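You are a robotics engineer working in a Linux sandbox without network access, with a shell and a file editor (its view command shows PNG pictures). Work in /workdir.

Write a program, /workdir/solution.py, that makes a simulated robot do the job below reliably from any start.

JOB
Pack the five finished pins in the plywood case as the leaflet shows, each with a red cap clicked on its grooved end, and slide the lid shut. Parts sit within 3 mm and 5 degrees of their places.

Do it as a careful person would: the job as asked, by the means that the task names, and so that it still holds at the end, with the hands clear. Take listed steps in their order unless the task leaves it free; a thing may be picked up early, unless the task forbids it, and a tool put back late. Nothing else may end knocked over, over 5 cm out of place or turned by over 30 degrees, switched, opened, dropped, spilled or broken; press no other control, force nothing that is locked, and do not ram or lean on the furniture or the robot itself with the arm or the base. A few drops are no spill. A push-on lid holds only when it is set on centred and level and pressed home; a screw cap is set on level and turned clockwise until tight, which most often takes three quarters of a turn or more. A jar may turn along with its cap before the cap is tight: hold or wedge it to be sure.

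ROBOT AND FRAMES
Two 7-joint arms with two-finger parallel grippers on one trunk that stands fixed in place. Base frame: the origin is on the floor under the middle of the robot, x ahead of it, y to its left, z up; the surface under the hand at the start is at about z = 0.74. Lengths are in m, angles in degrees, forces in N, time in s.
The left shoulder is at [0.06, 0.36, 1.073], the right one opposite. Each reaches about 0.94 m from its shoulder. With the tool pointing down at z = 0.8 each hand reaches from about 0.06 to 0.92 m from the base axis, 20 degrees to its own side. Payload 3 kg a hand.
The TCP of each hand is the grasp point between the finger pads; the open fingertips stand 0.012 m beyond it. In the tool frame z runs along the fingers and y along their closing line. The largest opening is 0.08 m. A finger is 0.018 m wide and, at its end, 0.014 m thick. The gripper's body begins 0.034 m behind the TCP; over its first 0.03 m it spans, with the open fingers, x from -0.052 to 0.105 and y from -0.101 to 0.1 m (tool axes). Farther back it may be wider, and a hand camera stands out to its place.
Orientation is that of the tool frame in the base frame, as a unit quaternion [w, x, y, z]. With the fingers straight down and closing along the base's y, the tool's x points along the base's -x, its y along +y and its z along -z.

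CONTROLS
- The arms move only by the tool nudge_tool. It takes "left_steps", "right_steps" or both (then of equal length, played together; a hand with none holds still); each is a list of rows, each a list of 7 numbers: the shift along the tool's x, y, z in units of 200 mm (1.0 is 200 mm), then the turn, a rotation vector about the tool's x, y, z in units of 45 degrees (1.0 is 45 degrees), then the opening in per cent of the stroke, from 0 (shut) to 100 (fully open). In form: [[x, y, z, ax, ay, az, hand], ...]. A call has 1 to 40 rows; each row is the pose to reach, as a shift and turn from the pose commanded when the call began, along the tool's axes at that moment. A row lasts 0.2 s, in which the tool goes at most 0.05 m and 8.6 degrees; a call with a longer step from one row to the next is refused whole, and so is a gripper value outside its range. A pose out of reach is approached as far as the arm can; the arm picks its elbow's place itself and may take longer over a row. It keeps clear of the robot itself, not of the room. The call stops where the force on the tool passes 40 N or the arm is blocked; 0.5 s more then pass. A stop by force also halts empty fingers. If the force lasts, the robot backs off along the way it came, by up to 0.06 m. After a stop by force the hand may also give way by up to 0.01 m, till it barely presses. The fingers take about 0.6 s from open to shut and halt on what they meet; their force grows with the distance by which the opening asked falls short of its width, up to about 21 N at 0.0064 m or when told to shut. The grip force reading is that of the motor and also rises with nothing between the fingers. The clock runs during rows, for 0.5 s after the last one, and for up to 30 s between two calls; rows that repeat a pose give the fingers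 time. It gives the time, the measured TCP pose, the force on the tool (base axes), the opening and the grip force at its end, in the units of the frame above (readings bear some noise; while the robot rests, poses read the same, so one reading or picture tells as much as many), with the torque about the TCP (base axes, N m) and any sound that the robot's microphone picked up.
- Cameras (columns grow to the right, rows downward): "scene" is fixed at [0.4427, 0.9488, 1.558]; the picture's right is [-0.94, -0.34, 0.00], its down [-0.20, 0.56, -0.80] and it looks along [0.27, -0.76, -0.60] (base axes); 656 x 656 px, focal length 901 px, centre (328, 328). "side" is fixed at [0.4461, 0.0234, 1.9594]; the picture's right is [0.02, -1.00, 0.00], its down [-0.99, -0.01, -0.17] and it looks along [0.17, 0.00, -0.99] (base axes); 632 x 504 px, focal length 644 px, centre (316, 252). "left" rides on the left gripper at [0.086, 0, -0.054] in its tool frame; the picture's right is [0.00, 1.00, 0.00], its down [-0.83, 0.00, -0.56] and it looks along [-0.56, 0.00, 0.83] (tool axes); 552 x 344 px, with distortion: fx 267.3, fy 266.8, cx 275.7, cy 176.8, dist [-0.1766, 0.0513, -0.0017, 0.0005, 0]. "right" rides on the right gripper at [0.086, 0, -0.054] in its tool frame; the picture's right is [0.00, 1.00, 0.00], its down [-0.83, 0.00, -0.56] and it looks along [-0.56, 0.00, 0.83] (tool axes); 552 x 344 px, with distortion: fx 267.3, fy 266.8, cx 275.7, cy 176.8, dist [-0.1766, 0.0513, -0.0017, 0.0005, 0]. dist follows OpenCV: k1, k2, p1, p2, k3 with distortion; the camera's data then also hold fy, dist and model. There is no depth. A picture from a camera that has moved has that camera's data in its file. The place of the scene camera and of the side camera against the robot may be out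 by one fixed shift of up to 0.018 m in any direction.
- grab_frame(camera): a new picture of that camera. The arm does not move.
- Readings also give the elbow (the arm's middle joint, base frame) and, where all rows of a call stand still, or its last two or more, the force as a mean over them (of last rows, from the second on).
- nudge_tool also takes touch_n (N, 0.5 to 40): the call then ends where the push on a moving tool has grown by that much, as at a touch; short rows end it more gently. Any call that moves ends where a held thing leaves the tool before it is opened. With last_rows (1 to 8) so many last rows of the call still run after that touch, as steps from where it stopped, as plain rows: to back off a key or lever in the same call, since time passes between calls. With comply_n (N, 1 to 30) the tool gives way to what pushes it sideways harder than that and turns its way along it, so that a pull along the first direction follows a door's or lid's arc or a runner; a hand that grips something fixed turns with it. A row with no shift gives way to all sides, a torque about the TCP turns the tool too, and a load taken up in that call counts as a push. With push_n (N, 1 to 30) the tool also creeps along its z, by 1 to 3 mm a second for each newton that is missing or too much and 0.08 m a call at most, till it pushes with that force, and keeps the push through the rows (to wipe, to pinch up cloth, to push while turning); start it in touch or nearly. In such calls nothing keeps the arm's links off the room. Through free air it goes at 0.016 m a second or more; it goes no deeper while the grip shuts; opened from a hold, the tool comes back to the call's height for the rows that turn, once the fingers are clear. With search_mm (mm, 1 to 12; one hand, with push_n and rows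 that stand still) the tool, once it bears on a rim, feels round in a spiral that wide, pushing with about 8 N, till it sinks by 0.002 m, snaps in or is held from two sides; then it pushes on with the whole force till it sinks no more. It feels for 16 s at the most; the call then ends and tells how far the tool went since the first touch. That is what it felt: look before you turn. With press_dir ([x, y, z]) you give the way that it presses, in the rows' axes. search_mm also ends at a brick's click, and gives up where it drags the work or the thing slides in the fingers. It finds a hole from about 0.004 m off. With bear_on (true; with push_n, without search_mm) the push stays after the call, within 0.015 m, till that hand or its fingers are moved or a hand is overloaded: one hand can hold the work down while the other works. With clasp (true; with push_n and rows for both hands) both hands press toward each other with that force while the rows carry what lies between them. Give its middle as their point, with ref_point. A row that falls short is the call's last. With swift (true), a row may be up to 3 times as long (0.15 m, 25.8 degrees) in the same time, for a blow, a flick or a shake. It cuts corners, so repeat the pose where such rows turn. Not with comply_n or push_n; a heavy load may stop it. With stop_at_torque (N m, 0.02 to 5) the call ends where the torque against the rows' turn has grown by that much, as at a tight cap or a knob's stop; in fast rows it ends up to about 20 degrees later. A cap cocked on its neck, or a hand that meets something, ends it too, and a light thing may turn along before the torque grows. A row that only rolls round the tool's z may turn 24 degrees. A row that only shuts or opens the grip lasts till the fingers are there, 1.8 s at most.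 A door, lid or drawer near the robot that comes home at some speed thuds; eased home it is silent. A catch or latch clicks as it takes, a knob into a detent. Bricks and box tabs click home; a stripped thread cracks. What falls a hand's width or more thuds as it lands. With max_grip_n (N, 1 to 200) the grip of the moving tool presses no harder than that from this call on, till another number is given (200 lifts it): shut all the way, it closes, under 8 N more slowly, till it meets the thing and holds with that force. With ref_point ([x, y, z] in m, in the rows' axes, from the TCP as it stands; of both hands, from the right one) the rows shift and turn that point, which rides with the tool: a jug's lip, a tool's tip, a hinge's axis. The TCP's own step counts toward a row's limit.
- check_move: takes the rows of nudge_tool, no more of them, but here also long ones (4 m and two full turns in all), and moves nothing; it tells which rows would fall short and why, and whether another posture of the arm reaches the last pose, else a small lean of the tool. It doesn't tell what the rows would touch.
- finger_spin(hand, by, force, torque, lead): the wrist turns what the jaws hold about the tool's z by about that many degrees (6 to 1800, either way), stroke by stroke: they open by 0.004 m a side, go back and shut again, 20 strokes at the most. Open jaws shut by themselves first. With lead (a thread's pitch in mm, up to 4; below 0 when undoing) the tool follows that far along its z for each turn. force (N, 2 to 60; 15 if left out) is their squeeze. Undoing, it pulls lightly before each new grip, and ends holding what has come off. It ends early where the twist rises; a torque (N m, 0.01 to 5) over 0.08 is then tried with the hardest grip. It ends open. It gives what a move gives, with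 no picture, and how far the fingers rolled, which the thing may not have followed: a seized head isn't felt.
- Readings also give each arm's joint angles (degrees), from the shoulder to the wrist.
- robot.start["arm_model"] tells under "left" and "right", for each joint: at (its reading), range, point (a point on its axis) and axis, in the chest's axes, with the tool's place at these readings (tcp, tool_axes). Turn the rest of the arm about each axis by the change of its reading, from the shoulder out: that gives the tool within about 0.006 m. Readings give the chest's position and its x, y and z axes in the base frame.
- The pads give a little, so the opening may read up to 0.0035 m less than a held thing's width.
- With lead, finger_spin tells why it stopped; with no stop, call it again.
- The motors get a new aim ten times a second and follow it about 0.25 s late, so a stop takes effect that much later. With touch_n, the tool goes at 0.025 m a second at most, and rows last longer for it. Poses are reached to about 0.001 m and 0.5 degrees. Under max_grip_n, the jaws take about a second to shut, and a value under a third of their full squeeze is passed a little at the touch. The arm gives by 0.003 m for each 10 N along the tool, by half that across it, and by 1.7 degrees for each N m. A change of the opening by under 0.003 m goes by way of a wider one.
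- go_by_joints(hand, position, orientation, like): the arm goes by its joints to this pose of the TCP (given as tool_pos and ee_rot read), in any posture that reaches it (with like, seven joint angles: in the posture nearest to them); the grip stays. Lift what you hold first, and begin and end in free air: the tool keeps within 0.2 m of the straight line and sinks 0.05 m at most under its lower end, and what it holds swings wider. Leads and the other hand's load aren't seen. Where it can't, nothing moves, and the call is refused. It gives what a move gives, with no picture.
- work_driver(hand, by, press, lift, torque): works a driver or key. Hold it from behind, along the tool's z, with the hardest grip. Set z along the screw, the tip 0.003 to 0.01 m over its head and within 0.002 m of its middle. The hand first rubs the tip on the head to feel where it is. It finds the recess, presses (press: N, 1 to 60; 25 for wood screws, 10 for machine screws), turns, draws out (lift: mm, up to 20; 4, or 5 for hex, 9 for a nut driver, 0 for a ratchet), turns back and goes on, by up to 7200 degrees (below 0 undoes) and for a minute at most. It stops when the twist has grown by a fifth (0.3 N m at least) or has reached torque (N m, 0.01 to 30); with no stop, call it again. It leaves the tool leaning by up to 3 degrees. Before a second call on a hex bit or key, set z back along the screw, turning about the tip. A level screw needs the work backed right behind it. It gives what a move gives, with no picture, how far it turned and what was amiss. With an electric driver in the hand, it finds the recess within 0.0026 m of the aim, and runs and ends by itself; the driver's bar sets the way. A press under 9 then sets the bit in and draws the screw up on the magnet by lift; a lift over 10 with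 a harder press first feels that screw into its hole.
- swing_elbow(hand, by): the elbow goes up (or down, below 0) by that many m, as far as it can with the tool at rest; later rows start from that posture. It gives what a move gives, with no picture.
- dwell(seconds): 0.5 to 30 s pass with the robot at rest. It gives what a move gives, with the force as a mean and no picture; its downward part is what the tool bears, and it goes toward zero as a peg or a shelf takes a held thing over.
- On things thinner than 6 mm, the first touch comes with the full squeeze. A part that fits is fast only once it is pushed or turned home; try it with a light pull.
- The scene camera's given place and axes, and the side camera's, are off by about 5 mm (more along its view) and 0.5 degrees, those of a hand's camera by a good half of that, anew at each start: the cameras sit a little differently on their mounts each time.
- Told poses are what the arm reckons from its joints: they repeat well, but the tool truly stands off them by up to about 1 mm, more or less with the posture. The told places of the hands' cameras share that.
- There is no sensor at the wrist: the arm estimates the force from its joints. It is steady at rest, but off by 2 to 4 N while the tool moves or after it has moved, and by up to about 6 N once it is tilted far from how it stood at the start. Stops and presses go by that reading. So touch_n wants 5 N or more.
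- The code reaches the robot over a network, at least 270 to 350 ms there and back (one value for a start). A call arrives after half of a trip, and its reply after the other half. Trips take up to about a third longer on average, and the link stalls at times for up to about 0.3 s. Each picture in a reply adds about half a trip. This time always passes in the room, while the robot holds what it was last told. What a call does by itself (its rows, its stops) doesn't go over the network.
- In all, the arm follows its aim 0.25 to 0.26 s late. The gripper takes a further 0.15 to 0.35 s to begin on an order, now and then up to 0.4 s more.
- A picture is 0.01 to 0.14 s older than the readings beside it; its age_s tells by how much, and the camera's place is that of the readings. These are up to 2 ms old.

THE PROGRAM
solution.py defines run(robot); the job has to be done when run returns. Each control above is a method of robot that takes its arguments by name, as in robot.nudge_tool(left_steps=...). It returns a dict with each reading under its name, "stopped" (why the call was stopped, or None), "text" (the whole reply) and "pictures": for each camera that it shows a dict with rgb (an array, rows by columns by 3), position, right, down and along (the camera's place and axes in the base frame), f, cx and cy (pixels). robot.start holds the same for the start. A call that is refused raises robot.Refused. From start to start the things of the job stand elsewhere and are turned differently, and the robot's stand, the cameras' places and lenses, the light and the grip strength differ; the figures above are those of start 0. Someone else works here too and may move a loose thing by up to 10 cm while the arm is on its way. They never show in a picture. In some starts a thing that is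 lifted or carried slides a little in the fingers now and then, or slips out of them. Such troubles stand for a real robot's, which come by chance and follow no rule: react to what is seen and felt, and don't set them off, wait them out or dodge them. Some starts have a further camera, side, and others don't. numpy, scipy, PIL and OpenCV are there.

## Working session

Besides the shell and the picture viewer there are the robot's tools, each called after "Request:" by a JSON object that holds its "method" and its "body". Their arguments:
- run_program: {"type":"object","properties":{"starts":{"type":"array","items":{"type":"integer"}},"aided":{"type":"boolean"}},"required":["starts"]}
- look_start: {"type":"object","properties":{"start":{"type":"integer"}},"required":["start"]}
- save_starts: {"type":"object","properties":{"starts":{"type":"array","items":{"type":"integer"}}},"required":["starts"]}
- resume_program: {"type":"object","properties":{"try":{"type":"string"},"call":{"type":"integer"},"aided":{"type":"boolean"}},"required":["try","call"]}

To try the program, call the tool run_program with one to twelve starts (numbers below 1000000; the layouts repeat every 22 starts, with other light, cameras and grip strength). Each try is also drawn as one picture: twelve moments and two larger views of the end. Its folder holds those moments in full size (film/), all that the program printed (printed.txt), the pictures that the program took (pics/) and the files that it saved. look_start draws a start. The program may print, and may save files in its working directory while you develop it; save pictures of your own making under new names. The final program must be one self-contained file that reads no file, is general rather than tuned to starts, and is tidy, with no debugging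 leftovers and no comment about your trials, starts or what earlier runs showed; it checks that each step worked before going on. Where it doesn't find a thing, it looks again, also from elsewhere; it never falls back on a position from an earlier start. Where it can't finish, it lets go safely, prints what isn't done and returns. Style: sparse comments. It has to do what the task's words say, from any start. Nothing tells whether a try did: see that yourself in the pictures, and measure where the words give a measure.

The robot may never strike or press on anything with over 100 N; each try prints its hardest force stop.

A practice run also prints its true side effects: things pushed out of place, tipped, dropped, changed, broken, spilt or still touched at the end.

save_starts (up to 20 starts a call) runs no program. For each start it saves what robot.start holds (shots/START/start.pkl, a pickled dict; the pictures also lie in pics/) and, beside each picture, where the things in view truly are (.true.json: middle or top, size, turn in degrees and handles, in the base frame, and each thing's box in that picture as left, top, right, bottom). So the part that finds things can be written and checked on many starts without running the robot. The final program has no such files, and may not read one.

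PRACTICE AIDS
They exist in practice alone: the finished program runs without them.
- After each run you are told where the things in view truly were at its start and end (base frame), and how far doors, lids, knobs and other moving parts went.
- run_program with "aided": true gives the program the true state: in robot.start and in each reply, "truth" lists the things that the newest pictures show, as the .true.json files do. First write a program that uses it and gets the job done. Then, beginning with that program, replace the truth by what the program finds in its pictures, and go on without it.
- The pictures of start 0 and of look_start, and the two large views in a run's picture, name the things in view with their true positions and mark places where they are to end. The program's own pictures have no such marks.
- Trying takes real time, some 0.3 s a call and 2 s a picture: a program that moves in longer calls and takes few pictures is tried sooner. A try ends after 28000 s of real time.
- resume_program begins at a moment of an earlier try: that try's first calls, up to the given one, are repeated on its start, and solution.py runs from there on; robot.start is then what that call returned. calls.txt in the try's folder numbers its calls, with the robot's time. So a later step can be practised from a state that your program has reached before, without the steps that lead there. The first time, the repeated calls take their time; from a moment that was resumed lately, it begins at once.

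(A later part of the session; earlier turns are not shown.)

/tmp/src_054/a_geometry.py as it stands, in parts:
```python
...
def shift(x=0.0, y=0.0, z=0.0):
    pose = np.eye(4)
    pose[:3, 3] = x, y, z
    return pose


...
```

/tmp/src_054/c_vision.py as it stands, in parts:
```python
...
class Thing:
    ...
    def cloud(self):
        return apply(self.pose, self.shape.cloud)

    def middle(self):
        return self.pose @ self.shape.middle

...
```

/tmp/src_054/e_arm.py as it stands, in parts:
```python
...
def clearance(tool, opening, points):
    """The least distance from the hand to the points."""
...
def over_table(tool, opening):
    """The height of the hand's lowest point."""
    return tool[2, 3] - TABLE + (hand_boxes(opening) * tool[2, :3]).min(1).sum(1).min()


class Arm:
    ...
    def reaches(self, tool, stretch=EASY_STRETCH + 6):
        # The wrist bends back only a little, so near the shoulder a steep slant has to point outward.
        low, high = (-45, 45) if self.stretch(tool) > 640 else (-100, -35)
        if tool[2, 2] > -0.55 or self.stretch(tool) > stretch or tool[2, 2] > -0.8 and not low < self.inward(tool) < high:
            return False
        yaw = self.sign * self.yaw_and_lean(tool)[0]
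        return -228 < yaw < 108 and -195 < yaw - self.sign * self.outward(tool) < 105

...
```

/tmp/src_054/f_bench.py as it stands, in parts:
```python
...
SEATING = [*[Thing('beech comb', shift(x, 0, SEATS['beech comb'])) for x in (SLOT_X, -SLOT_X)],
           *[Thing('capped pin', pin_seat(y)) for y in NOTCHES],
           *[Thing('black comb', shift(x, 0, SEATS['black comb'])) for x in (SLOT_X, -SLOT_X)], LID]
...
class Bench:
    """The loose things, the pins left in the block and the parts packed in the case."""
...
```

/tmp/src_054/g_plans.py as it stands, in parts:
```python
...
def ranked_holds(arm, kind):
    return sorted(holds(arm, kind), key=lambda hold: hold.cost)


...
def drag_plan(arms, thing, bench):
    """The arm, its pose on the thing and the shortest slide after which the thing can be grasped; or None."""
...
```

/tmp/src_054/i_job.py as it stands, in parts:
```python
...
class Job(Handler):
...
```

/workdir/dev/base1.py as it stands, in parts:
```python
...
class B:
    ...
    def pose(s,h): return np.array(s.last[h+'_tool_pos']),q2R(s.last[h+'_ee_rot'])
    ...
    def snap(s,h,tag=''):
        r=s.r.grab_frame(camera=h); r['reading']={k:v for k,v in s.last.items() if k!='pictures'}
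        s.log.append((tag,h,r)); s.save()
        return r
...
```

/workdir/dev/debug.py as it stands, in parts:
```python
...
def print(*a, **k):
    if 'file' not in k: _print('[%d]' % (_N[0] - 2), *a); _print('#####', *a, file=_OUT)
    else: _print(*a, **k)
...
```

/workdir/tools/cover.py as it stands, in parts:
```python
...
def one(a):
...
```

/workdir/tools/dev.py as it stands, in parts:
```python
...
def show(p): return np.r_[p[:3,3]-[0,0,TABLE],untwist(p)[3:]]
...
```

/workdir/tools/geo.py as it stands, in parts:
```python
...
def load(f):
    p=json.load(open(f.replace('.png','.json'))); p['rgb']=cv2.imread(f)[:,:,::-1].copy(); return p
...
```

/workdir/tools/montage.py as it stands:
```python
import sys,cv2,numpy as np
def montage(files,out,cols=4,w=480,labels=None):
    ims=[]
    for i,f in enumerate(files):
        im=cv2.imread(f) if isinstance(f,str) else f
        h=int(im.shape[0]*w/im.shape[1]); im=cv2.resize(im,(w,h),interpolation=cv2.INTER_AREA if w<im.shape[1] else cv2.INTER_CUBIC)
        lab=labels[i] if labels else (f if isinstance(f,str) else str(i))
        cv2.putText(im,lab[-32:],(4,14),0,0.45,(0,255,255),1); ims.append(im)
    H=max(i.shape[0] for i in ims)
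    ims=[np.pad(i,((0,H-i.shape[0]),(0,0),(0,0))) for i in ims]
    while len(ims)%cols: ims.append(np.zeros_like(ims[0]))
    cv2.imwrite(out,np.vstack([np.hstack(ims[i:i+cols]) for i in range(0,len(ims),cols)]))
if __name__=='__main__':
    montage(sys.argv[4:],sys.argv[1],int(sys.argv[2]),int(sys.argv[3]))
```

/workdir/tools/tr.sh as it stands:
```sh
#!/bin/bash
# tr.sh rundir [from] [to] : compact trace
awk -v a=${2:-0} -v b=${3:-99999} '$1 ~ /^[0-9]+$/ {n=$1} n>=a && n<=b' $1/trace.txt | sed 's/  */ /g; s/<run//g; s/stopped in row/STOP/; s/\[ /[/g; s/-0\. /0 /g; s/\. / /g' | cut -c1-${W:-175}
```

```bash
cd /workdir && cat src/d_stray.py; W=170 tools/tr.sh runs/054_start281 244 262 | grep "fit\|STRAY"
```

```text
# ---------------------------------------------------------------- finding things that have fallen

# Frames on each part's long edges, the rolls about them to try, points that have its tint, and its core.
Stray = namedtuple('Stray', 'edges rolls probes core')
STRAYS = {
    'cap': Stray((), (), [(0, 0, 9)], [(0, 0, 9)]),
    'capped pin': Stray([shift(6, 0, 76) @ turn(x=way) for way in (90, -90)], range(0, 360, 30), [(0, 0, 140), (0, 0, 148)],
                        corners([0], [0], range(8, 146, 4))),
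    'lid': Stray([turn(z=side) @ shift(89.5 if side % 180 else 83.5, 0, PLATE) @ turn(z=way)
                  for side in (0, 90, 180, 270) for way in (0, 180)], range(-30, 31, 2), corners((-60, 60), (-60, 60), [PLATE]),
                 corners(range(-75, 76, 5), range(-75, 76, 5), [6])),
    **{kind: Stray([shift(x, 0, z) for x in (-6, 6) for z in (0, SHAPES[kind].size[2])], range(0, 360, 15),
                   corners([0], (-76, -48, -16, 16, 48, 76), [9]), corners([0], range(-76, 77, 4), [level]))
       for kind, level in (('beech comb', 6), ('black comb', 12))},
}
RED_WALL = corners([INNER_X], (-INNER_Y, INNER_Y), (FLOOR, RIM))


def unexplained(shot, known):
    """The pixels whose edges, and those whose colours, are not due to the known things."""
    ways = np.array([(np.cos(angle), np.sin(angle)) for angle in np.radians(np.arange(0, 180, 15))])
    layers, colours = np.ones((len(ways), *shot.log.shape[:2]), np.uint8), np.ones(shot.log.shape[:2], np.float32)
    for thing in known:
        _, pixel, normal, _, _ = shot.outline(thing.shape, thing.pose, known)
        if len(pixel) < 3:
            continue
        strokes = (pixel[:, None] + [[-3], [3]] * (normal[:, ::-1] * [-1, 1])[:, None]).round().astype(np.int32)
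        alike, hull = np.abs(ways @ normal.T) > 0.95, cv2.convexHull(strokes.reshape(-1, 2))
        for layer, chosen in zip(layers, alike):
            cv2.polylines(layer, strokes[chosen], False, 0, 3)
            if thing.shape.turned and chosen.mean() > 0.4:
                cv2.fillConvexPoly(layer, hull, 0)
        if thing.kind == 'case' and apply(inv(thing.pose), shot.pose[:3, 3])[0] < INNER_X:
            cv2.fillConvexPoly(colours, cv2.convexHull(shot.project(apply(thing.pose, RED_WALL)).astype(np.int32)), 0)
        if thing.kind in ('cap', 'capped pin'):
            cap = drum(11, thing.shape.size[2] + np.array([-20, 2]))
            cv2.fillConvexPoly(colours, cv2.convexHull(shot.project(apply(thing.pose, cap)).astype(np.int32)), 0)
    uu, uv, vv = np.moveaxis(cv2.blur(shot.tensor, (3, 3)), -1, 0)
    way = np.round(np.degrees(np.arctan2(2 * uv, uu - vv)) / 30).astype(int) % len(ways)
    edges = np.take_along_axis(layers, way[None], 0)[0].astype(np.float32)
    return shot.cover_fingers(edges, 0), shot.cover_fingers(colours, 0)


class Clues:
    """What a picture shows near a place, apart from the things that are known."""

    def __init__(self, shot, table, kind, place, known):
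        self.eye, self.shape, self.probes = shot.pose[:3, 3], SHAPES[kind], STRAYS[kind].probes
        edges, colours = unexplained(shot, known)
        self.shot, self.tint = copy(shot), tinted(shot, table, SEARCHES[kind].tint)
        self.shot.tensor = cv2.GaussianBlur(shot.tensor * edges[..., None], (0, 0), 0.7)
        self.plane = grid(*[place[k] + np.arange(-220, 221) for k in (0, 1)], [place[2]])[:, :, 0]
        self.log, self.free, self.blobs = (sample(image, shot.project(self.plane)) for image in (shot.log, edges, colours * self.tint))
        self.free *= over_the_table(self.plane, 40)

    def lifted(self, points, heights):
        """Where the rays through points pass the heights."""
        return self.eye + (points - self.eye) * ((heights - self.eye[2]) / (points[..., 2] - self.eye[2]))[..., None]

    def long_edges(self):
        edges = cv2.Canny((60 * (self.log - 2)).clip(0, 255).astype(np.uint8), 10, 24) * (self.free > 0.6)
        lines = cv2.HoughLinesP(edges, 1, np.pi / 360, 30, minLineLength=50, maxLineGap=18)
        ends = [self.plane[[a, b], [c, d]] for c, a, d, b in (() if lines is None else lines[:, 0])]
        return sorted(ends, key=lambda pair: -np.linalg.norm(pair[1] - pair[0]))[:30]

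    def spots(self):
        _, _, stats, centres = cv2.connectedComponentsWithStats((self.blobs > 0.7).astype(np.uint8))
        return [self.plane[round(row), round(column)] for (column, row), area in zip(centres, stats[:, 4]) if 60 < area < 1500]

    def shows(self, points, ahead):
        """How plainly edges run from the points toward those ahead, as a mean along each row."""
        pixel = self.shot.project(points)
        normal = unit(self.shot.project(ahead) - pixel)[..., ::-1] * [-1, 1]
        return self.shot.crispness(pixel, normal, self.shape.plain).mean(-1)

    def rate(self, poses):
        tint = sample(self.tint, self.shot.project(apply(poses, self.probes))).mean(-1)
        if self.shape.turned:
            x, y, _ = apply(inv(poses), [self.eye])[:, 0].T
            poses = poses @ twist(np.degrees(np.arctan2(y, x))[:, None] * np.eye(6)[5])
        points, directions = self.shape.wire()
        return self.shows(apply(poses, points), apply(poses, points + 0.1 * directions)) * (0.3 + 0.7 * tint)


def over_the_table(points, margin=0.0):
    return (np.abs(points[..., 0] - 735) < 230 + margin) & (np.abs(points[..., 1]) < 570 + margin)


def possible(thing, known):
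    """Whether a part could lie there: on or over the table, and not inside another thing."""
    core = apply(thing.pose, STRAYS[thing.kind].core)
    gap = min([(core[:, 2] - TABLE).min()] + [other.shape.gap(apply(inv(other.pose), core)) for other in known])
    return 2 < gap < 20 and bool(over_the_table(thing.middle()[:3, 3]))


def edges_in_space(clues, heights):
    """The ends of long edges that several pictures agree on, best first."""
    pairs, parts, found = grid(heights, heights).reshape(-1, 2), np.linspace(0, 1, 14)[:, None], []
    for clue in clues:
        for ends in clue.long_edges():
            lines = clue.lifted(ends, pairs)
            points = lines[:, :1] + parts * (lines[:, 1:] - lines[:, :1])
            merit = sum(other.shows(points[:, :-1], points[:, 1:]) for other in clues if other is not clue)
            merit *= np.linalg.norm(ends[1] - ends[0]).clip(0, 150) ** 0.5
            for _ in range(2):
                best = merit.argmax()
                found.append((merit[best], lines[best]))
                merit = merit * (np.abs(pairs - pairs[best]).max(1) > 9)
    return [line for _, line in sorted(found, key=lambda pair: -pair[0])[:20]]


def likely_poses(clues, kind, place):
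    """Stacks of poses, each of which would account for one edge or one spot of colour."""
    heights, stray = place[2] + np.arange(-30, 55, 2.5), STRAYS[kind]
    if kind == 'cap':
        lying = np.array([ORIGIN] + [turn(z=yaw) @ turn(y=90) for yaw in range(0, 180, 15)]) @ shift(z=-9)
        for clue in clues:
            for spot in clue.spots():
                yield np.concatenate([shift(*centre) @ lying for centre in clue.lifted(spot, heights)])
        return
    for start, end in edges_in_space(clues, heights):
        slack = max(0, 85 - np.linalg.norm(end - start) / 2) + 10
        steps = grid([0], np.arange(-slack, slack, 4), [0], [0], stray.rolls, [0]).reshape(-1, 6)
        yield np.concatenate([spanning(start, end) @ twist(steps) @ inv(edge) for edge in stray.edges])


def hollowness(shots, pose, others):
    """How much darker a cap's upper end is in its middle than at its rim, in the picture that faces it most."""
    top = pose @ shift(z=18)
    facing = [apply(inv(top), shot.pose[:3, 3]) for shot in shots]
    shot, eye = max(zip(shots, facing), key=lambda pair: unit(pair[1])[2] * pair[0].sees(top[None, :3, 3], others)[0])
    rim, middle = (sample(shot.log, shot.project(apply(top, drum(radius, [0]))))[:, 0].mean() for radius in (7, 2.5))
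    return (rim - middle - 0.15) * max(0.0, unit(eye)[2])


def right_way_round(shots, cap, others):
    """A cap's pose, turned end for end if its hollow end was taken for the closed one."""
    return min((cap, moved(cap, (0, 0, 0, 180, 0, 0), SHAPES['cap'].middle)), key=lambda pose: hollowness(shots, pose, others))


def squared(kind, pose, drop=3.0):
    """The pose that looks the same and that plans expect; exactly on the table if the part stands there."""
    if SHAPES[kind].turned:
        pose = pose @ turn(z=bearing(pose[2]) if abs(pose[2, 2]) < 0.9 else -heading(pose))
    elif kind != 'lid' and pose[1, 1] < 0:
        pose = pose @ turn(z=180)
    level = pose[2, 2] > (0.9 if kind == 'cap' else 0.99) and abs(pose[2, 3] - TABLE) < drop
    return on_table(*pose[:2, 3], heading(pose)) if level else pose


def find_stray(shots, table, kind, place, known):
    """A part that lies anyhow near a place, from several pictures; None if it is not there."""
    clues, shape = [Clues(shot, table, kind, place, known) for shot in shots], SHAPES[kind]
    rated, guesses, found = [], [], []
    for poses in likely_poses(clues, kind, place):
        poses = poses[(apply(poses, shape.wire()[0])[..., 2].min(1) > TABLE - 6) & over_the_table((poses @ shape.middle)[:, :3, 3])]
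        if len(poses):
            merit = np.mean([clue.rate(poses) for clue in clues], axis=0)
            rated += [(merit[k], poses[k]) for k in np.argsort(-merit)[:5]]
    for _, pose in sorted(rated, key=lambda pair: -pair[0]):
        if len(guesses) < 12 and not any(np.all(gaps(pose @ shape.middle, guess @ shape.middle) < (3, 12)) for guess in guesses):
            guesses.append(pose)
    if SEARCHES[kind].size:
        guesses += [thing.pose for shot in shots for thing in find(shot, table, kind, place, 200, known)[:1]]
    for guess in guesses:
        swing = 20 if kind == 'cap' else 4
        thing = fit(shots, kind, guess, (4, 4, 4, swing, 12, 0 if shape.turned else 4), (2, 2, 2, 0, 0, 0), shape.middle, known)
        novel = np.mean([clue.rate(thing.pose[None])[0] for clue in clues])
        if thing.score > 0.63 and novel > 0.25 and possible(thing, known):
            found.append((thing.score + novel, thing))
    if not found:
        return None
    thing = max(found, key=lambda pair: pair[0])[1]
    return Thing(kind, squared(kind, right_way_round(shots, thing.pose, known) if kind == 'cap' else thing.pose), thing.score)


 fit confirm<look_round<hunt block [729.5 211.8 0 0 0 -10.7] d [0.5 -0.3 0 0 0 0.1] 0.97 
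 fit confirm<look_round<hunt case [660.5 -74.4 0 0 0 5.6] d [0.5 -0.8 0 0 0 0 ] 0.89 
 fit claim<hunt<account cap [712.9 123.3 150 0 0 -10.7] d [0 0 0 0 0 -0.] 0.00 
 STRAY cap [566.7 74 770 ] found 1s
 fit hunt<account<fetch cap [575.1 69.8 8.5 -19.9 -86.9 -20.5] d [0 0 0 0 0 0.] 0.99 
 fit offset<sits<review capped pin [577.4 -17.7 26.4 -124.4 -6.2 -124.4] d [-0.1 -0.7 -1.7 0 0 0 ] 0.80 
 fit offset<sits<review capped pin [589.8 -142.8 26.3 -124.4 -6.4 -124.2] d [-0.3 -3.2 -1.7 0.2 -0.1 0 ] 0.77 
 fit offset<sits<review capped pin [580.6 -50.2 26 -124.1 -6.2 -124.5] d [-0.3 -0.1 -1.7 0.1 0.2 0 ] 0.74 
 fit offset<sits<review capped pin [588 -112.8 24.9 -123.9 -5.7 -125.2] d [-0.8 -0.4 -0.5 -0.4 0.6 0 ] 0.72 
 fit confirm<look_round<hunt case [660.7 -75 0 0 0 5.7] d [0.1 -0.6 0 0 0 0.1] 0.94 
 fit confirm<look_round<hunt lid [641.7 -360.2 0 0 0 -8 ] d [1.2 0 0 0 0 0 ] 0.91 
 fit confirm<look_round<hunt cap [575.9 68.4 8.5 -20 -86.9 -20.5] d [0 -0.9 -1.4 -0.1 0 0 ] 0.94 
 STRAY capped pin [667.8 -138 770 ] found 6s
 fit hunt<account<fetch capped pin [592.4 -145.4 39 -124 -6.2 -124.7] d [0 0 0 0 0 -0.] 0.65 
 fit confirm<look_round<hunt case [661.1 -75.2 0 0 0 5.8] d [0.4 -0.2 0 0 0 0 ] 0.93 
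 fit confirm<look_round<hunt lid [642.7 -360.7 0 0 0 -8 ] d [1.1 -0.4 0 0 0 0 ] 0.99 
 fit confirm<look_round<hunt cap [559.7 76.3 8.9 114.4 -26.3 111.6] d [0 0 0 0 0 -0.] 0.00 
 fit offset<sits<claim capped pin [592.3 -145.9 26.1 -124.1 -6.2 -124.6] d [-0.1 -0.4 -0.1 -0.1 0.2 0 ] 0.79 
 fit offset<sits<review capped pin [578.2 -17.6 26.5 -124.6 -6.2 -124.2] d [-0.3 -1.5 -1.2 -0.1 -0.2 0 ] 0.77 
 fit offset<sits<review capped pin [581.3 -49.5 25.9 -124.3 -6.1 -124.5] d [-0.4 -1.3 -1.3 -0.2 0.1 0 ] 0.78 
 fit offset<sits<review capped pin [588.9 -113.8 26.4 -124.4 -6.2 -124.4] d [-0.1 -0.7 -0.3 -0.1 0 0 ] 0.75 
 fit offset<sits<review capped pin [592.3 -145.9 26.1 -124.1 -6.2 -124.6] d [-0.1 -0.4 -0.1 -0.1 0.2 0 ] 0.79 
 fit confirm<grasp<take cap [559.4 76.8 8.9 114.3 -26.5 111.5] d [0 -0.3 -0.5 -0.1 0 0 ] 1.00 
```

```bash
cd /workdir && cat tools/cover.py; cat > /tmp/c1.py <<'EOF'
from dev import *
class R:
    start=pickle.load(open('/workdir/shots/0/start.pkl','rb'))
S=pickle.load(open('runs/054_start281/snap.pkl','rb')); print(list(S))
job=Job(R)
for n in (337,356):
    s=S[n]; b=job.bench=Bench(); b.loose,b.packed,b.drawn,b.capped=[Thing(*t) for t in s['loose']],[SEATING[k] for k in s['packed']],s['drawn'],s['capped']; b.leaflet=s['leaflet']
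    cap=b.one('cap'); print(n,cap.middle()[:3,3],cap.pose[:3,2],[(t.kind,show(t.pose)[[0,1,5]]) for t in b.loose if t is not cap])
    obs=b.cloud(cap)
    for arm in job.sides:
        why=Counter()
        for h in ranked_holds(arm,'cap'):
            t=cap.pose@h.tool
            if abs(t[2,1])>0.5 or t[2,2]>-0.55: continue
            if over_table(t,h.opening)<0.5: why['table']+=1; continue
            if not arm.reaches(t): why['reach']+=1; continue
            room=min(clearance(t@shift(z=-k),h.opening,obs) for k in (0,20)); why['room%s'%(room>1)]+=1
        print(arm.side,why)
    print(drag_plan(job.sides,cap,b))
EOF
./py /tmp/c1.py
```

```text
from dev import *
import types
class R:
    start=pickle.load(open('/workdir/shots/0/start.pkl','rb'))
def scene(n,kind,rng):
    job=Job(R()); b=job.bench; b.loose=true_things(n); case=b.one('case')
    goal,blockers=work_place(b,job.tools); case.pose=goal
    b.loose=[t for t in b.loose if t not in blockers or t.kind!='cap']
    k={'beech comb':rng.integers(0,2),'cap':rng.integers(2,7),'capped pin':rng.integers(2,7),'black comb':rng.integers(7,9),'lid':9}[kind]
    b.packed=SEATING[:k]; b.drawn=int(np.clip(k-2+(kind=='capped pin'),0,5))
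    for name,left in (('beech comb',max(0,2-k)),('black comb',min(2,9-k)),('cap',5-b.drawn)):
        L=sorted(b.all(name),key=lambda t:-t.pose[0,3]); src=L[min(len(L)-1,max(0,left-1))] if L else None
        if name==kind: origin=src.pose[:2,3]; left-=1
        for t in L[left:]: b.loose.remove(t)
    if kind=='capped pin': origin=b.hole(b.drawn-1)[:2,3]
    if kind=='lid': origin=b.one('lid').pose[:2,3]; b.loose.remove(b.one('lid'))
    end=b.hole(b.drawn)[:2,3] if kind=='cap' else (case.pose@SEATING[k].pose@SEATING[k].shape.middle)[:2,3]
    return job,origin,end
def H(b,xy):
    z=np.full(len(xy),TABLE)
    for t in b.around():
        for s in t.shape.planes:
            P=s@inv(t.pose); c=P[:,2]; v=-(xy@P[:,:2].T+P[:,3])
            up=(v[:,c>1e-6]/c[c>1e-6]).min(1); lo=(v[:,c<-1e-6]/c[c<-1e-6]).max(1); ok=(v[:,np.abs(c)<=1e-6]>=0).all(1)&(up>=lo)
            z=np.where(ok,np.maximum(z,up),z)
    return z
def drop(b,kind,origin,end,rng):
    shape=SHAPES[kind]
    while True:
        t=min(1,rng.uniform(0,1.3)); near=t==1 and kind!='cap'
        xy=origin+t*(end-origin)+rng.normal(0,{'cap':60}.get(kind,12 if near else 35),2)
        base=heading(b.one('case').pose)+(0 if kind=='capped pin' else 90)
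        yaw=base+rng.normal(0,12) if near else rng.uniform(0,360) if kind!='beech comb' else base+rng.normal(0,30)
        side=rng.choice([0,90,-90,180],p=[.3,.3,.3,.1]); L=9 if kind=='cap' else 76 if kind=='capped pin' else 84
        w,h=(17,17) if kind=='cap' else (12,12) if kind=='capped pin' else shape.size[[2,0] if side%180 else [0,2]]
        d=turn(z=yaw)[:2,0]; n=turn(z=yaw)[:2,1]; s=np.linspace(-L,L,57)
        z=np.max([H(b,xy+s[:,None]*d+u*n) for u in(-w/2,0,w/2)],0)
        if kind=='capped pin': z[-7:]+=2.5
        if z.max()>TABLE+70 or not over_the_table(np.r_[xy,0],-20) or (xy+s[:,None]*d)[:,0].max()>945: continue
        slopes=np.linspace(-1,1,401); c=(z[None]-slopes[:,None]*s).max(1); k=np.argmin(c+1e-6*np.abs(slopes)); a=np.degrees(np.arctan(slopes[k]))
        if abs(a)>(3 if kind=='cap' else 40): continue
        F=shift(*xy,c[k]+h/2/np.cos(np.radians(a)))@turn(z=yaw)@turn(y=-a)
        if kind=='cap': P=F@turn(y=[0,90,90,180][[0,90,-90,180].index(side)])
        elif kind=='capped pin': P=F@turn(y=90)
        else: P=F@turn(z=-90)@turn(y=side)
        return Thing(kind,squared(kind,P@inv(shape.middle)))
def where(b,t):
    on=[o.kind for o in b.loose if o is not t and o.kind in('case','block','lid') and covers(o.pose,o.shape.size,t.cloud(),0)]
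    return '+'.join(on) or 'table'
def one(a):
    kind,seed=a; rng=np.random.default_rng(seed); job,o,e=scene(seed%22,kind,rng); b=job.bench
    t=drop(b,kind,o,e,rng); b.loose.append(t); t0=time.time(); w=where(b,t)
    res=judge(job,b,t)
    for _ in range(2):
        goal=place_apart(job.right,t,b) if res=='FAIL' else None
        if goal is not None:
            old=b.one('case').pose; b.one('case').pose=goal; res=judge(job,b,t); res=res if res.isupper() else 'room+'+res
            if res=='FAIL': b.one('case').pose=old
        if res=='FAIL' and kind in('cap','capped pin'):
            b.drawn=4 if kind=='cap' else 5; b.loose=[x for x in b.loose if x.kind!='cap' or x is t]
            res=judge(job,b,t); res=res if res.isupper() else 'later+'+res
        else: break
    return kind,seed,w,res,time.time()-t0,b,t
def judge(job,b,t):
    g=job.choose_grasp([t])
    if g and not (g.hold.cost>AWKWARD and rake_plan(job.left if t.middle()[1,3]>0 else job.right,t,b)):
        res='handy' if g.hold.load.handy else 'pass' if g.hold.load.pass_on else 'regrasp'
        if res=='regrasp':
            b.loose.remove(t); g.arm.load=g.hold.load; g.arm.tool=t.pose@g.hold.tool
            try: free_spot(b,g.arm,b.one('case').pose)
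            except Setback: res='NOSPOT'
    else:
        arm=job.left if t.middle()[1,3]>0 else job.right
        res='rake' if rake_plan(arm,t,b) else 'drag' if drag_plan(list(job.sides),t,b) else 'FAIL'
    return res
def picture(b,t,text):
    im=np.full((330,420,3),255,np.uint8); px=lambda p:np.c_[210-p[:,1]*0.55,330-(p[:,0]-500)*0.7*0.55/0.7*1.2].astype(np.int32)
    px=lambda p:np.c_[230-p[:,1]*0.6,320-(p[:,0]-500)*0.6].astype(np.int32)
    for o in [x for x in b.around(t)]+[t]:
        cv2.polylines(im,[cv2.convexHull(px(apply(o.pose,o.shape.hull)))],True,(0,0,255) if o is t else (90,90,90),2 if o is t else 1)
    cv2.putText(im,text,(4,14),0,0.45,(0,0,0),1); return im
if __name__=='__main__':
    from multiprocessing import Pool
    N=int(sys.argv[1]); kinds=[k for k in ('beech comb','cap','capped pin','black comb') if len(sys.argv)<3 or k.split()[0] in sys.argv[2:]]
    with Pool(2) as p: Rs=p.map(one,[(k,s) for k in kinds for s in range(N)],1)
    for k in kinds:
        print(k,dict(Counter(r[3] for r in Rs if r[0]==k)),'bad:',dict(Counter(r[2] for r in Rs if r[0]==k and r[3].isupper())),'max %.0fs'%max(r[4] for r in Rs if r[0]==k))
    bad=[picture(r[5],r[6],'%s %d %s z%.0f t%.0f s%.0f'%(r[0][:6],r[1],r[3],r[6].middle()[2,3]-TABLE,np.degrees(np.arcsin(r[6].pose[2,2 if 'cap' in r[0] else 1])),np.degrees(np.arccos(r[6].pose[2,2])))) for r in Rs if r[3].isupper()]
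    if bad: tile(bad[:20],'/workdir/view/a.png',5)
[22, 56, 70, 102, 141, 173, 208, 217, 229, 233, 245, 258, 270, 283, 296, 308, 321, 337, 344, 356, 358, 370, 372, 384, 386, 398, 400, 412, 414, 426, 428, 440]
337 [552.46  76.13 748.93] [-0.96 -0.28 -0.06] [('block', array([729.73, 211.74, -10.78])), ('black comb', array([869.02, 157.48,  -0.6 ])), ('black comb', array([816.67, 268.52,   6.16])), ('case', array([661.11, -75.17,   5.77])), ('lid', array([ 642.27, -360.53,   -7.96]))]
left Counter({'table': 130, 'roomFalse': 14})
right Counter({'table': 130, 'roomFalse': 14})
(<dev.Arm object at 0x7f66307a8830>, array([[ -0.97,   0.26,   0.  , 552.46],
       [  0.26,   0.97,   0.  ,  76.13],
       [  0.  ,   0.  ,  -1.  , 767.91],
       [  0.  ,   0.  ,   0.  ,   1.  ]]), array([89.78, 54.44,  0.  ]))
356 [619.37 111.11 748.32] [0.95 0.3  0.03] [('block', array([728.99, 212.18, -10.7 ])), ('black comb', array([869.02, 157.48,  -0.6 ])), ('black comb', array([816.67, 268.52,   6.16])), ('case', array([660.29, -73.87,   5.68])), ('lid', array([ 642.27, -360.53,   -7.96]))]
left Counter({'table': 128, 'roomFalse': 12})
right Counter({'table': 128, 'roomFalse': 8, 'reach': 4})
None
```

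```bash
cd /workdir && time ./py tools/cover.py 220 cap capped
```

```text
cap {'regrasp': 104, 'handy': 40, 'FAIL': 13, 'later+drag': 8, 'drag': 25, 'later+regrasp': 18, 'later+handy': 7, 'room+drag': 4, 'room+regrasp': 1} bad: {'block': 5, 'table': 8} max 34s
capped pin {'regrasp': 50, 'handy': 150, 'rake': 4, 'drag': 9, 'later+regrasp': 2, 'room+regrasp': 1, 'room+handy': 1, 'FAIL': 2, 'later+handy': 1} bad: {'case': 2} max 27s
real	6m40.518s
user	12m39.491s
sys	0m0.756s
```

```bash
cd /workdir && W=150 tools/tr.sh runs/054_start284 34 260 | grep -v "LOOK\|confirm<look_round\|travel<go<look_round\|set_jaws<let_go\|offset<sits\|travel<park\|let_go<\|lift<\|set_jaws<close" | cut -c1-135 | head -120
```

```text
 34 71.0 r grasp<take<tackle [809.8 -229.5 49.1] yaw -87.7 [-0.3 -0.3] w 20.7 F [-2.5 1.3 -0.8] q 17 61 -11 66 11 54 93 
 35 73.0 r grasp<take<tackle [809.5 -230.5 22.6] yaw -87.7 [0 0.2] w 20.7 F [-2 0.1 0.1] q 16 64 -10 64 12 53 92 
 38 81.3 r travel<go<hover [749 -94.4 180.5] yaw 42.8 [-0.1 0.1] w 0.0 F [-1.7 2.1 0 ] q 13 44 11 76 -9 61 -17 thud STOP 22 (right hand
##### Setback: the beech comb left the fingers.
 41 86.0 r rise<draw_back [748.9 -94.9 225 ] yaw 42.7 [-0.1 0.1] w 10.1 F [-0.4 -0.1 -0.3] q 13 41 12 75 -8 65 -17 
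 SNAP 41 hunt beech comb
 STRAY beech comb [760.8 -83.6 770 ] found 9s
 fit hunt<account beech comb [772.9 -142.9 5.5 36.4 87.2 -35 ] d [0 0 0 0 0 0.] 0.86 
 STRAY beech comb [780 -150 770.] found 6s
 fit hunt<account beech comb [773.3 -143.1 5.9 34.4 82.9 -35.9] d [0 0 0 0 0 -0.] 0.84 
 SNAP 53 beech comb 0
 SNAP 53 tackle beech comb
 54 138.8 r travel<go<grasp [605.4 -29.2 97.8] yaw 90.2 [-0.2 0 ] w 32.3 F [-0.6 1.1 -0.3] q 12 36 21 107 -19 41 -47 
 fit confirm<grasp<slide_case case [689.6 -29.5 0 0 0 0 ] d [0 -1.4 0 0 0 0 ] 0.98 
 56 141.5 r grasp<slide_case<make_room [605.5 -29.3 76.5] yaw 90.2 [-0.1 -0.1] w 32.3 F [-0.9 0.2 -0.3] q 12 38 20 106 -20 39 -46 
 57 143.5 r grasp<slide_case<make_room [606.5 -29.8 47.8] yaw 89.8 [0.2 0.3] w 32.3 F [-1.5 0.4 0.1] q 13 42 19 105 -21 37 -46 
 59 147.7 r slide_case<make_room<tackle [545.4 -27.8 48.6] yaw 89.8 [0.2 0.2] w 8.7 F [-1.5 0.7 -1.3] q 14 35 19 117 -22 31 -41 
 62 152.5 r slide_case<make_room<tackle [599.7 -28.6 130.5] yaw 89.8 [0.2 0.2] w 28.9 F [-0.2 0 0 ] q 10 32 22 108 -17 44 -48 
 fit confirm<slide_case<make_room case [629.1 -27.8 0 0 0 -0.2] d [-0.5 0.4 0 0 0 -0.2] 0.93 
 SNAP 63 hunt beech comb
 STRAY beech comb [780.3 -150.2 770 ] found 8s
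 fit hunt<account<fetch beech comb [773.1 -142.6 5.9 37.2 89.1 -34.4] d [0 0 0 0 0 0.] 0.83 
 STRAY beech comb [780.1 -149.7 770 ] found 6s
 fit hunt<account<fetch beech comb [773.3 -143.1 5.7 34.6 83 -35.9] d [0 0 0 0 0 0.] 0.84 
 SNAP 75 tackle beech comb
 76 210.2 r travel<go<drag [780.7 -162.3 179.7] yaw -4.9 [-0.2 0 ] w 0.0 F [0 -0.1 -0.9] q 11 45 6 73 -5 62 23 
 77 214.1 r travel<go<drag [768.4 -160.8 49.9] yaw -74.9 [0.1 0.1] w 0.0 F [-0.5 1.6 -1.2] q 20 55 -5 77 6 49 88 
 78 217.2 r drag<tackle<fetch [769.5 -161.2 24.2] yaw -74.9 [0.1 0.1] w 0.0 F [-1.2 0.6 -0.6] q 20 58 -5 75 6 47 88 STOP 11 (right hand
 79 220.0 r drag<tackle<fetch [814.5 -160.9 23.9] yaw -74.9 [0.1 -0.1] w 0.0 F [-6.1 0.7 7.5] q 18 69 -5 54 6 57 87 
 80 221.6 r drag<tackle<fetch [813.5 -161.9 57.5] yaw -74.9 [0.1 0.1] w 0.0 F [-1.3 0 -2 ] q 18 65 -6 57 6 59 87 
 SNAP 80 hunt beech comb
 STRAY beech comb [825.4 -150.2 770 ] found 8s
 fit hunt<account<fetch beech comb [817.1 -141.9 6.3 37.5 92.3 -33.2] d [0 0 0 0 0 -0.] 0.82 
 STRAY beech comb [824.2 -148.8 770 ] found 7s
 fit hunt<account<fetch beech comb [817.7 -142.5 5.9 33.8 82.7 -35.3] d [0 0 0 0 0 -0.] 0.82 
 SNAP 92 tackle beech comb
 93 271.7 r travel<go<grasp [811.5 -159.8 64 ] yaw 45.6 [-1.9 -1.7] w 28.7 F [-0.8 0.5 -0.9] q 10 63 8 60 -12 57 -25 
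 fit confirm<grasp<take beech comb [817.8 -142.6 5.9 33.8 82.7 -35.4] d [0 0 0.2 0.1 0 0 ] 0.86 
 95 274.1 r grasp<take<tackle [812.5 -159.8 43 ] yaw 45.6 [-1.9 -1.7] w 28.7 F [-1.8 1.1 -0.6] q 11 65 8 58 -12 56 -25 
 96 276.2 r grasp<take<tackle [813.5 -160.3 14.5] yaw 45.1 [-1.6 -1.9] w 28.7 F [-1.2 0.2 -0.1] q 11 69 8 56 -12 54 -25 
 99 286.3 r travel<go<put_down [785.3 -146.5 34.2] yaw 194.9 [0 -0.1] w 19.2 F [-0.1 2.1 -0.2] q -2 65 29 66 -32 56 -165 
100 288.3 r put_down<fetch<pack_comb [785.7 -145.8 14.9] yaw 194.9 [0 -0.] w 19.2 F [-1.8 1.6 2.1] q -1 68 28 65 -32 55 -165 
 SNAP 102 tackle beech comb
103 297.1 r travel<go<grasp [785.6 -146 156.7] yaw 37.6 [0.3 0.1] w 40.3 F [0.2 2 0.4] q 11 49 8 70 -7 61 -18 
104 299.5 r travel<go<grasp [785.6 -145.2 63 ] yaw 15.2 [-0.5 -0.1] w 40.3 F [0.6 1.2 -0.3] q 14 58 4 69 -4 54 3 
 fit confirm<grasp<take beech comb [773.8 -159.3 6 -58.2 -75.7 -58.2] d [0 1.3 0 -0.1 0 0 ] 0.92 
106 301.9 r grasp<take<tackle [786.6 -146.1 42.4] yaw 14.7 [0.1 0.4] w 40.3 F [-0.5 2.6 -0.3] q 14 60 4 67 -4 53 3 
107 303.9 r grasp<take<tackle [786.6 -145.6 13.9] yaw 14.7 [0.1 -0.5] w 40.3 F [-0.2 0.9 -1.4] q 14 64 3 66 -4 50 4 
110 309.9 r travel<go<put_down [785.4 -146.4 33.1] yaw 14.7 [0.1 0 ] w 19.2 F [-0.2 0.4 -0.9] q 14 61 4 68 -4 52 3 
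111 311.8 r put_down<fetch<pack_comb [786.3 -145.4 14.6] yaw 15.2 [0.1 0 ] w 19.2 F [0.3 2 -0.4] q 14 64 4 66 -4 51 3 
 SNAP 113 tackle beech comb
114 320.6 r travel<go<grasp [785.5 -146 155.7] yaw 172.7 [-0.1 0.1] w 40.3 F [0 1.4 -0.8] q -3 53 29 69 -26 64 -145 
115 323.0 r travel<go<grasp [785.2 -145.4 64 ] yaw 194.6 [0.1 -0.2] w 40.3 F [-1.8 1.4 -1.3] q -3 62 30 68 -31 57 -164 
 fit confirm<grasp<take beech comb [772.2 -159.2 6 -58.1 -75.7 -58.1] d [0 -0.2 0.5 0 0 0 ] 0.92 
117 325.4 r grasp<take<tackle [785.1 -146.1 42.3] yaw 195.1 [-0.3 0.2] w 40.3 F [-0.7 0.5 0.3] q -2 65 29 66 -32 57 -165 
118 327.4 r grasp<take<tackle [785.4 -144.7 14 ] yaw 195.2 [0.1 -0.1] w 40.3 F [-0.6 1.7 -0.4] q -1 68 28 65 -32 55 -165 
121 333.2 r travel<go<put_down [785.5 -145.7 33.4] yaw 195.2 [0.1 -0.1] w 19.2 F [0.3 1.8 -0.2] q -3 66 30 66 -33 56 -164 
122 335.0 r put_down<fetch<pack_comb [786.1 -145.6 14.4] yaw 194.8 [-0.1 0.1] w 19.2 F [-1.1 0.1 2.1] q -2 68 29 64 -33 55 -164 
 SNAP 124 tackle beech comb
125 343.9 r travel<go<grasp [786.3 -145.5 156.5] yaw 37.3 [-0.2 -0.2] w 40.3 F [-0.6 1.2 -2.2] q 12 50 7 70 -7 61 -18 
126 346.3 r travel<go<grasp [784.7 -145.8 63.7] yaw 15.1 [0.2 0.1] w 40.3 F [0.6 1.2 -0.7] q 14 58 4 69 -3 54 3 
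 fit confirm<grasp<take beech comb [773.8 -159 6 -58.4 -75.6 -58.4] d [0 1.4 0.3 -0.3 0 0 ] 0.93 
128 348.6 r grasp<take<tackle [785.8 -146 42 ] yaw 14.6 [-0.1 -0.1] w 40.3 F [-1.5 0.9 -1.2] q 14 60 3 68 -4 52 3 
129 350.7 r grasp<take<tackle [786.7 -144.8 13.9] yaw 14.6 [-0.1 0 ] w 40.3 F [-0.6 2.3 -0.4] q 14 64 3 65 -4 51 4 
132 356.9 r travel<go<put_down [785.7 -146.2 34.1] yaw 15.1 [-0.4 0.1] w 19.2 F [-0.7 1.6 -1.5] q 14 61 3 67 -4 52 3 
133 358.9 r put_down<fetch<pack_comb [785 -145.2 14.5] yaw 15.1 [0 -0.1] w 19.2 F [0.2 0.6 1.5] q 14 63 3 66 -4 50 3 
 SNAP 135 tackle beech comb
136 367.8 r travel<go<grasp [785.6 -146.3 156.4] yaw 172.7 [0 -0.3] w 40.3 F [0 0 -0.6] q -3 53 29 70 -26 64 -145 
137 370.2 r travel<go<grasp [784.6 -145.5 64.1] yaw 194.8 [0.2 0.3] w 40.3 F [-0.2 0.4 -1.1] q -3 62 30 68 -31 58 -165 
 fit confirm<grasp<take beech comb [770.5 -159.2 6 -57.8 -75.9 -57.8] d [0 -2 0.9 0.4 0 0 ] 0.93 
139 372.6 r grasp<take<tackle [782.9 -145.7 41.7] yaw 195.4 [-0.1 0 ] w 40.3 F [-2.1 0.9 -0.3] q -3 64 31 68 -34 56 -164 
140 374.6 r grasp<take<tackle [783.6 -145.1 14.2] yaw 195.4 [-0.1 0 ] w 40.3 F [-1.2 0.9 -0.5] q -2 68 30 65 -34 55 -164 
143 380.5 r travel<go<put_down [785.7 -146 34.2] yaw 194.8 [-0.1 -0.1] w 19.2 F [0.4 -0.6 -2.1] q -3 66 30 66 -33 56 -164 
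144 382.5 r put_down<fetch<pack_comb [785.3 -145.2 14.5] yaw 194.8 [-0.1 -0.1] w 19.2 F [-1.2 -1.8 2.8] q -2 68 29 65 -33 55 -164 
 SNAP 146 tackle beech comb
147 391.7 r travel<go<grasp [785.7 -145.3 156.5] yaw 37.6 [-0.2 -0.1] w 40.3 F [-1.2 1.2 -0.6] q 12 49 7 70 -6 61 -18 
148 394.1 r travel<go<grasp [785.2 -146.2 63.9] yaw 15.1 [0.2 0.1] w 40.3 F [-0.3 1.1 -1 ] q 14 58 3 69 -3 54 3 
 fit confirm<grasp<take beech comb [772.9 -159.3 6 -58.3 -75.6 -58.3] d [0 0.4 0.2 -0.2 0 0 ] 0.93 
150 396.4 r grasp<take<tackle [785.7 -145.5 42.2] yaw 14.6 [-0.2 -0.1] w 40.3 F [0.4 1.3 -1.4] q 15 60 3 68 -4 52 4 
151 398.4 r grasp<take<tackle [785.6 -145.6 13.6] yaw 15.1 [0.2 0.3] w 40.3 F [-1.2 0.4 -0.2] q 14 64 3 66 -3 51 3 
154 404.2 r travel<go<put_down [785.9 -146.4 33.9] yaw 15.1 [-0.1 -0.4] w 19.2 F [0.7 2.4 -0.6] q 14 61 3 68 -4 51 3 
155 406.2 r put_down<fetch<pack_comb [785.6 -145.5 13.9] yaw 14.7 [0 -0.] w 19.2 F [-1.8 0.7 0.8] q 14 63 3 66 -4 51 3 
 SNAP 157 tackle beech comb
158 416.2 r travel<go<grasp [785.9 -145.7 155.3] yaw 169.6 [0.1 0.3] w 40.3 F [-0.8 0.7 -0.2] q -3 54 31 68 -27 65 -141 
159 418.8 r travel<go<grasp [785.3 -145.9 64.8] yaw 194.6 [-0.1 -0.1] w 40.3 F [-1.1 1.3 -1.2] q -4 62 31 68 -33 58 -164 
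 fit confirm<grasp<take beech comb [771.6 -159.5 6 -58.5 -75.5 -58.5] d [0 -0.8 0.4 -0.5 0 0 ] 0.93 
161 421.1 r grasp<take<tackle [784.5 -145.4 41.9] yaw 194.6 [-0.1 -0.1] w 40.3 F [-0.7 0.3 0.6] q -3 65 30 67 -34 56 -164 
162 423.1 r grasp<take<tackle [784.9 -146.4 14.2] yaw 194.6 [-0.1 -0.1] w 40.3 F [-0.5 0.4 0.1] q -2 68 30 65 -34 55 -164 
165 429.1 r travel<go<put_down [785.2 -145.9 33.9] yaw 194.7 [-0.2 -0.3] w 19.2 F [-0.5 0.8 -1.6] q -3 66 30 66 -33 56 -164 
166 431.1 r put_down<fetch<pack_comb [785.5 -145.8 14.2] yaw 195.2 [0.2 0 ] w 19.2 F [-0.9 1.9 -0.9] q -2 68 29 65 -33 55 -165 
 SNAP 168 tackle beech comb
169 440.6 r travel<go<grasp [785.2 -145.3 155.8] yaw 40.6 [0 -0.] w 40.3 F [0.2 1.9 -0.9] q 11 49 8 70 -7 61 -21 
170 443.2 r travel<go<grasp [785 -146.7 64.1] yaw 15.4 [0.1 0 ] w 40.3 F [1 -0.4 -0.2] q 14 57 3 69 -3 53 2 
 fit confirm<grasp<take beech comb [773.7 -159.4 6 -58.1 -75.7 -58.1] d [0 1.1 -0.1 0 0 0 ] 0.94 
172 445.6 r grasp<take<tackle [786.3 -145.1 42.3] yaw 14.9 [0.1 0 ] w 40.3 F [0.3 1.7 -0.3] q 14 60 3 68 -3 52 3 
173 447.6 r grasp<take<tackle [786.4 -146.1 13.5] yaw 14.9 [-0.2 -0.3] w 40.3 F [-1.7 0.2 0 ] q 15 64 3 66 -4 50 3 
176 453.4 r travel<go<put_down [785.5 -146.3 33.7] yaw 14.9 [-0.3 0.3] w 19.2 F [-0.4 1.4 -1.1] q 14 61 3 67 -4 52 3 
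177 455.4 r put_down<fetch<pack_comb [785.7 -145.3 13.7] yaw 14.9 [0.1 0 ] w 19.2 F [-1.2 1.7 0 ] q 14 64 3 66 -3 51 3 
##### Setback: no beech comb can be grasped as it has to be.
182 463.2 r rise<draw_back [784.9 -146.2 225.1] yaw 14.9 [0.1 0 ] w 29.3 F [0.2 1.2 -0.5] q 14 45 4 67 -3 68 3 
 SNAP 182 beech comb 0
 SNAP 182 tackle beech comb
183 468.9 r travel<go<grasp [785.3 -145.9 166 ] yaw 169.4 [-0.1 -0.2] w 40.3 F [-0.4 0.8 -2.8] q -3 52 30 69 -26 65 -142 
184 471.4 r travel<go<grasp [785.8 -145.5 63.4] yaw 194.6 [0.1 0.1] w 40.3 F [-0.6 0.4 -1.9] q -3 63 30 67 -32 58 -164 
 fit confirm<grasp<take beech comb [771.6 -159.3 6 -58.2 -75.7 -58.2] d [0 -0.9 0.6 -0.1 0 0 ] 0.93 
186 473.7 r grasp<take<tackle [784.1 -145.9 42.4] yaw 195.1 [0.1 0.1] w 40.3 F [-1.2 0.2 -0.8] q -3 64 30 67 -32 56 -165 
187 475.7 r grasp<take<tackle [784.3 -144.4 13.8] yaw 195.1 [0.1 0.1] w 40.3 F [-0.2 1.5 -1.5] q -2 68 29 65 -33 55 -165 
190 481.5 r travel<go<put_down [785.5 -145 33.5] yaw 195.1 [-0.2 -0.1] w 19.2 F [-1 -0.1 -1.1] q -2 65 29 66 -32 56 -165 
191 483.5 r put_down<fetch<pack_comb [785.6 -145.8 14.3] yaw 195.1 [0.2 0 ] w 19.2 F [0.6 0.2 -1.4] q -2 68 28 65 -32 55 -165 
 SNAP 193 tackle beech comb
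194 491.4 r travel<go<rake [775.3 -138 85.8] yaw 124.7 [-29.5 -20.2] w 80.0 F [-1.3 1.8 0.5] q 20 53 5 78 -51 54 -69 
 fit confirm<rake<tackle beech comb [772.5 -159 6 -58.1 -75.7 -58.1] d [0 0.1 0.7 0 0 0 ] 0.97 
197 494.5 r rake<tackle<fetch [820.2 -140.3 42.5] yaw 125.0 [-29.6 -20.6] w 80.0 F [-2 1.4 -0.3] q 20 67 5 59 -50 56 -74 
198 496.3 r rake<tackle<fetch [820.3 -139 19.5] yaw 125.0 [-29.6 -20.6] w 80.0 F [-1.3 1.1 -1.8] q 20 70 4 56 -50 56 -74 
199 498.9 r rake<tackle<fetch [811.2 -105.9 21.8] yaw 125.4 [-29.2 -20.5] w 80.0 F [-1.6 -0.2 3.4] q 22 71 5 54 -49 58 -74 
200 501.5 r rake<tackle<fetch [765.9 -105.5 90.3] yaw 125.0 [-29.2 -20.8] w 80.0 F [-1.8 1.4 0.3] q 23 53 5 77 -50 56 -68 
 fit confirm<rake<tackle beech comb [764.3 -130.6 6 -50.7 -79.3 -50.7] d [0 -2.3 -0.1 -0.3 0 0 ] 0.98 
 SNAP 201 tackle beech comb
202 505.4 r travel<go<rake [787.1 -78.3 86.4] yaw 150.6 [-17.6 -31.3] w 80.0 F [-3.2 3.1 0.3] q 20 53 6 80 -58 39 -84 
 fit confirm<rake<tackle beech comb [763.6 -130.3 6 -50.7 -79.2 -50.7] d [0 -0.5 0.5 -0.1 0 0 ] 0.94 
```

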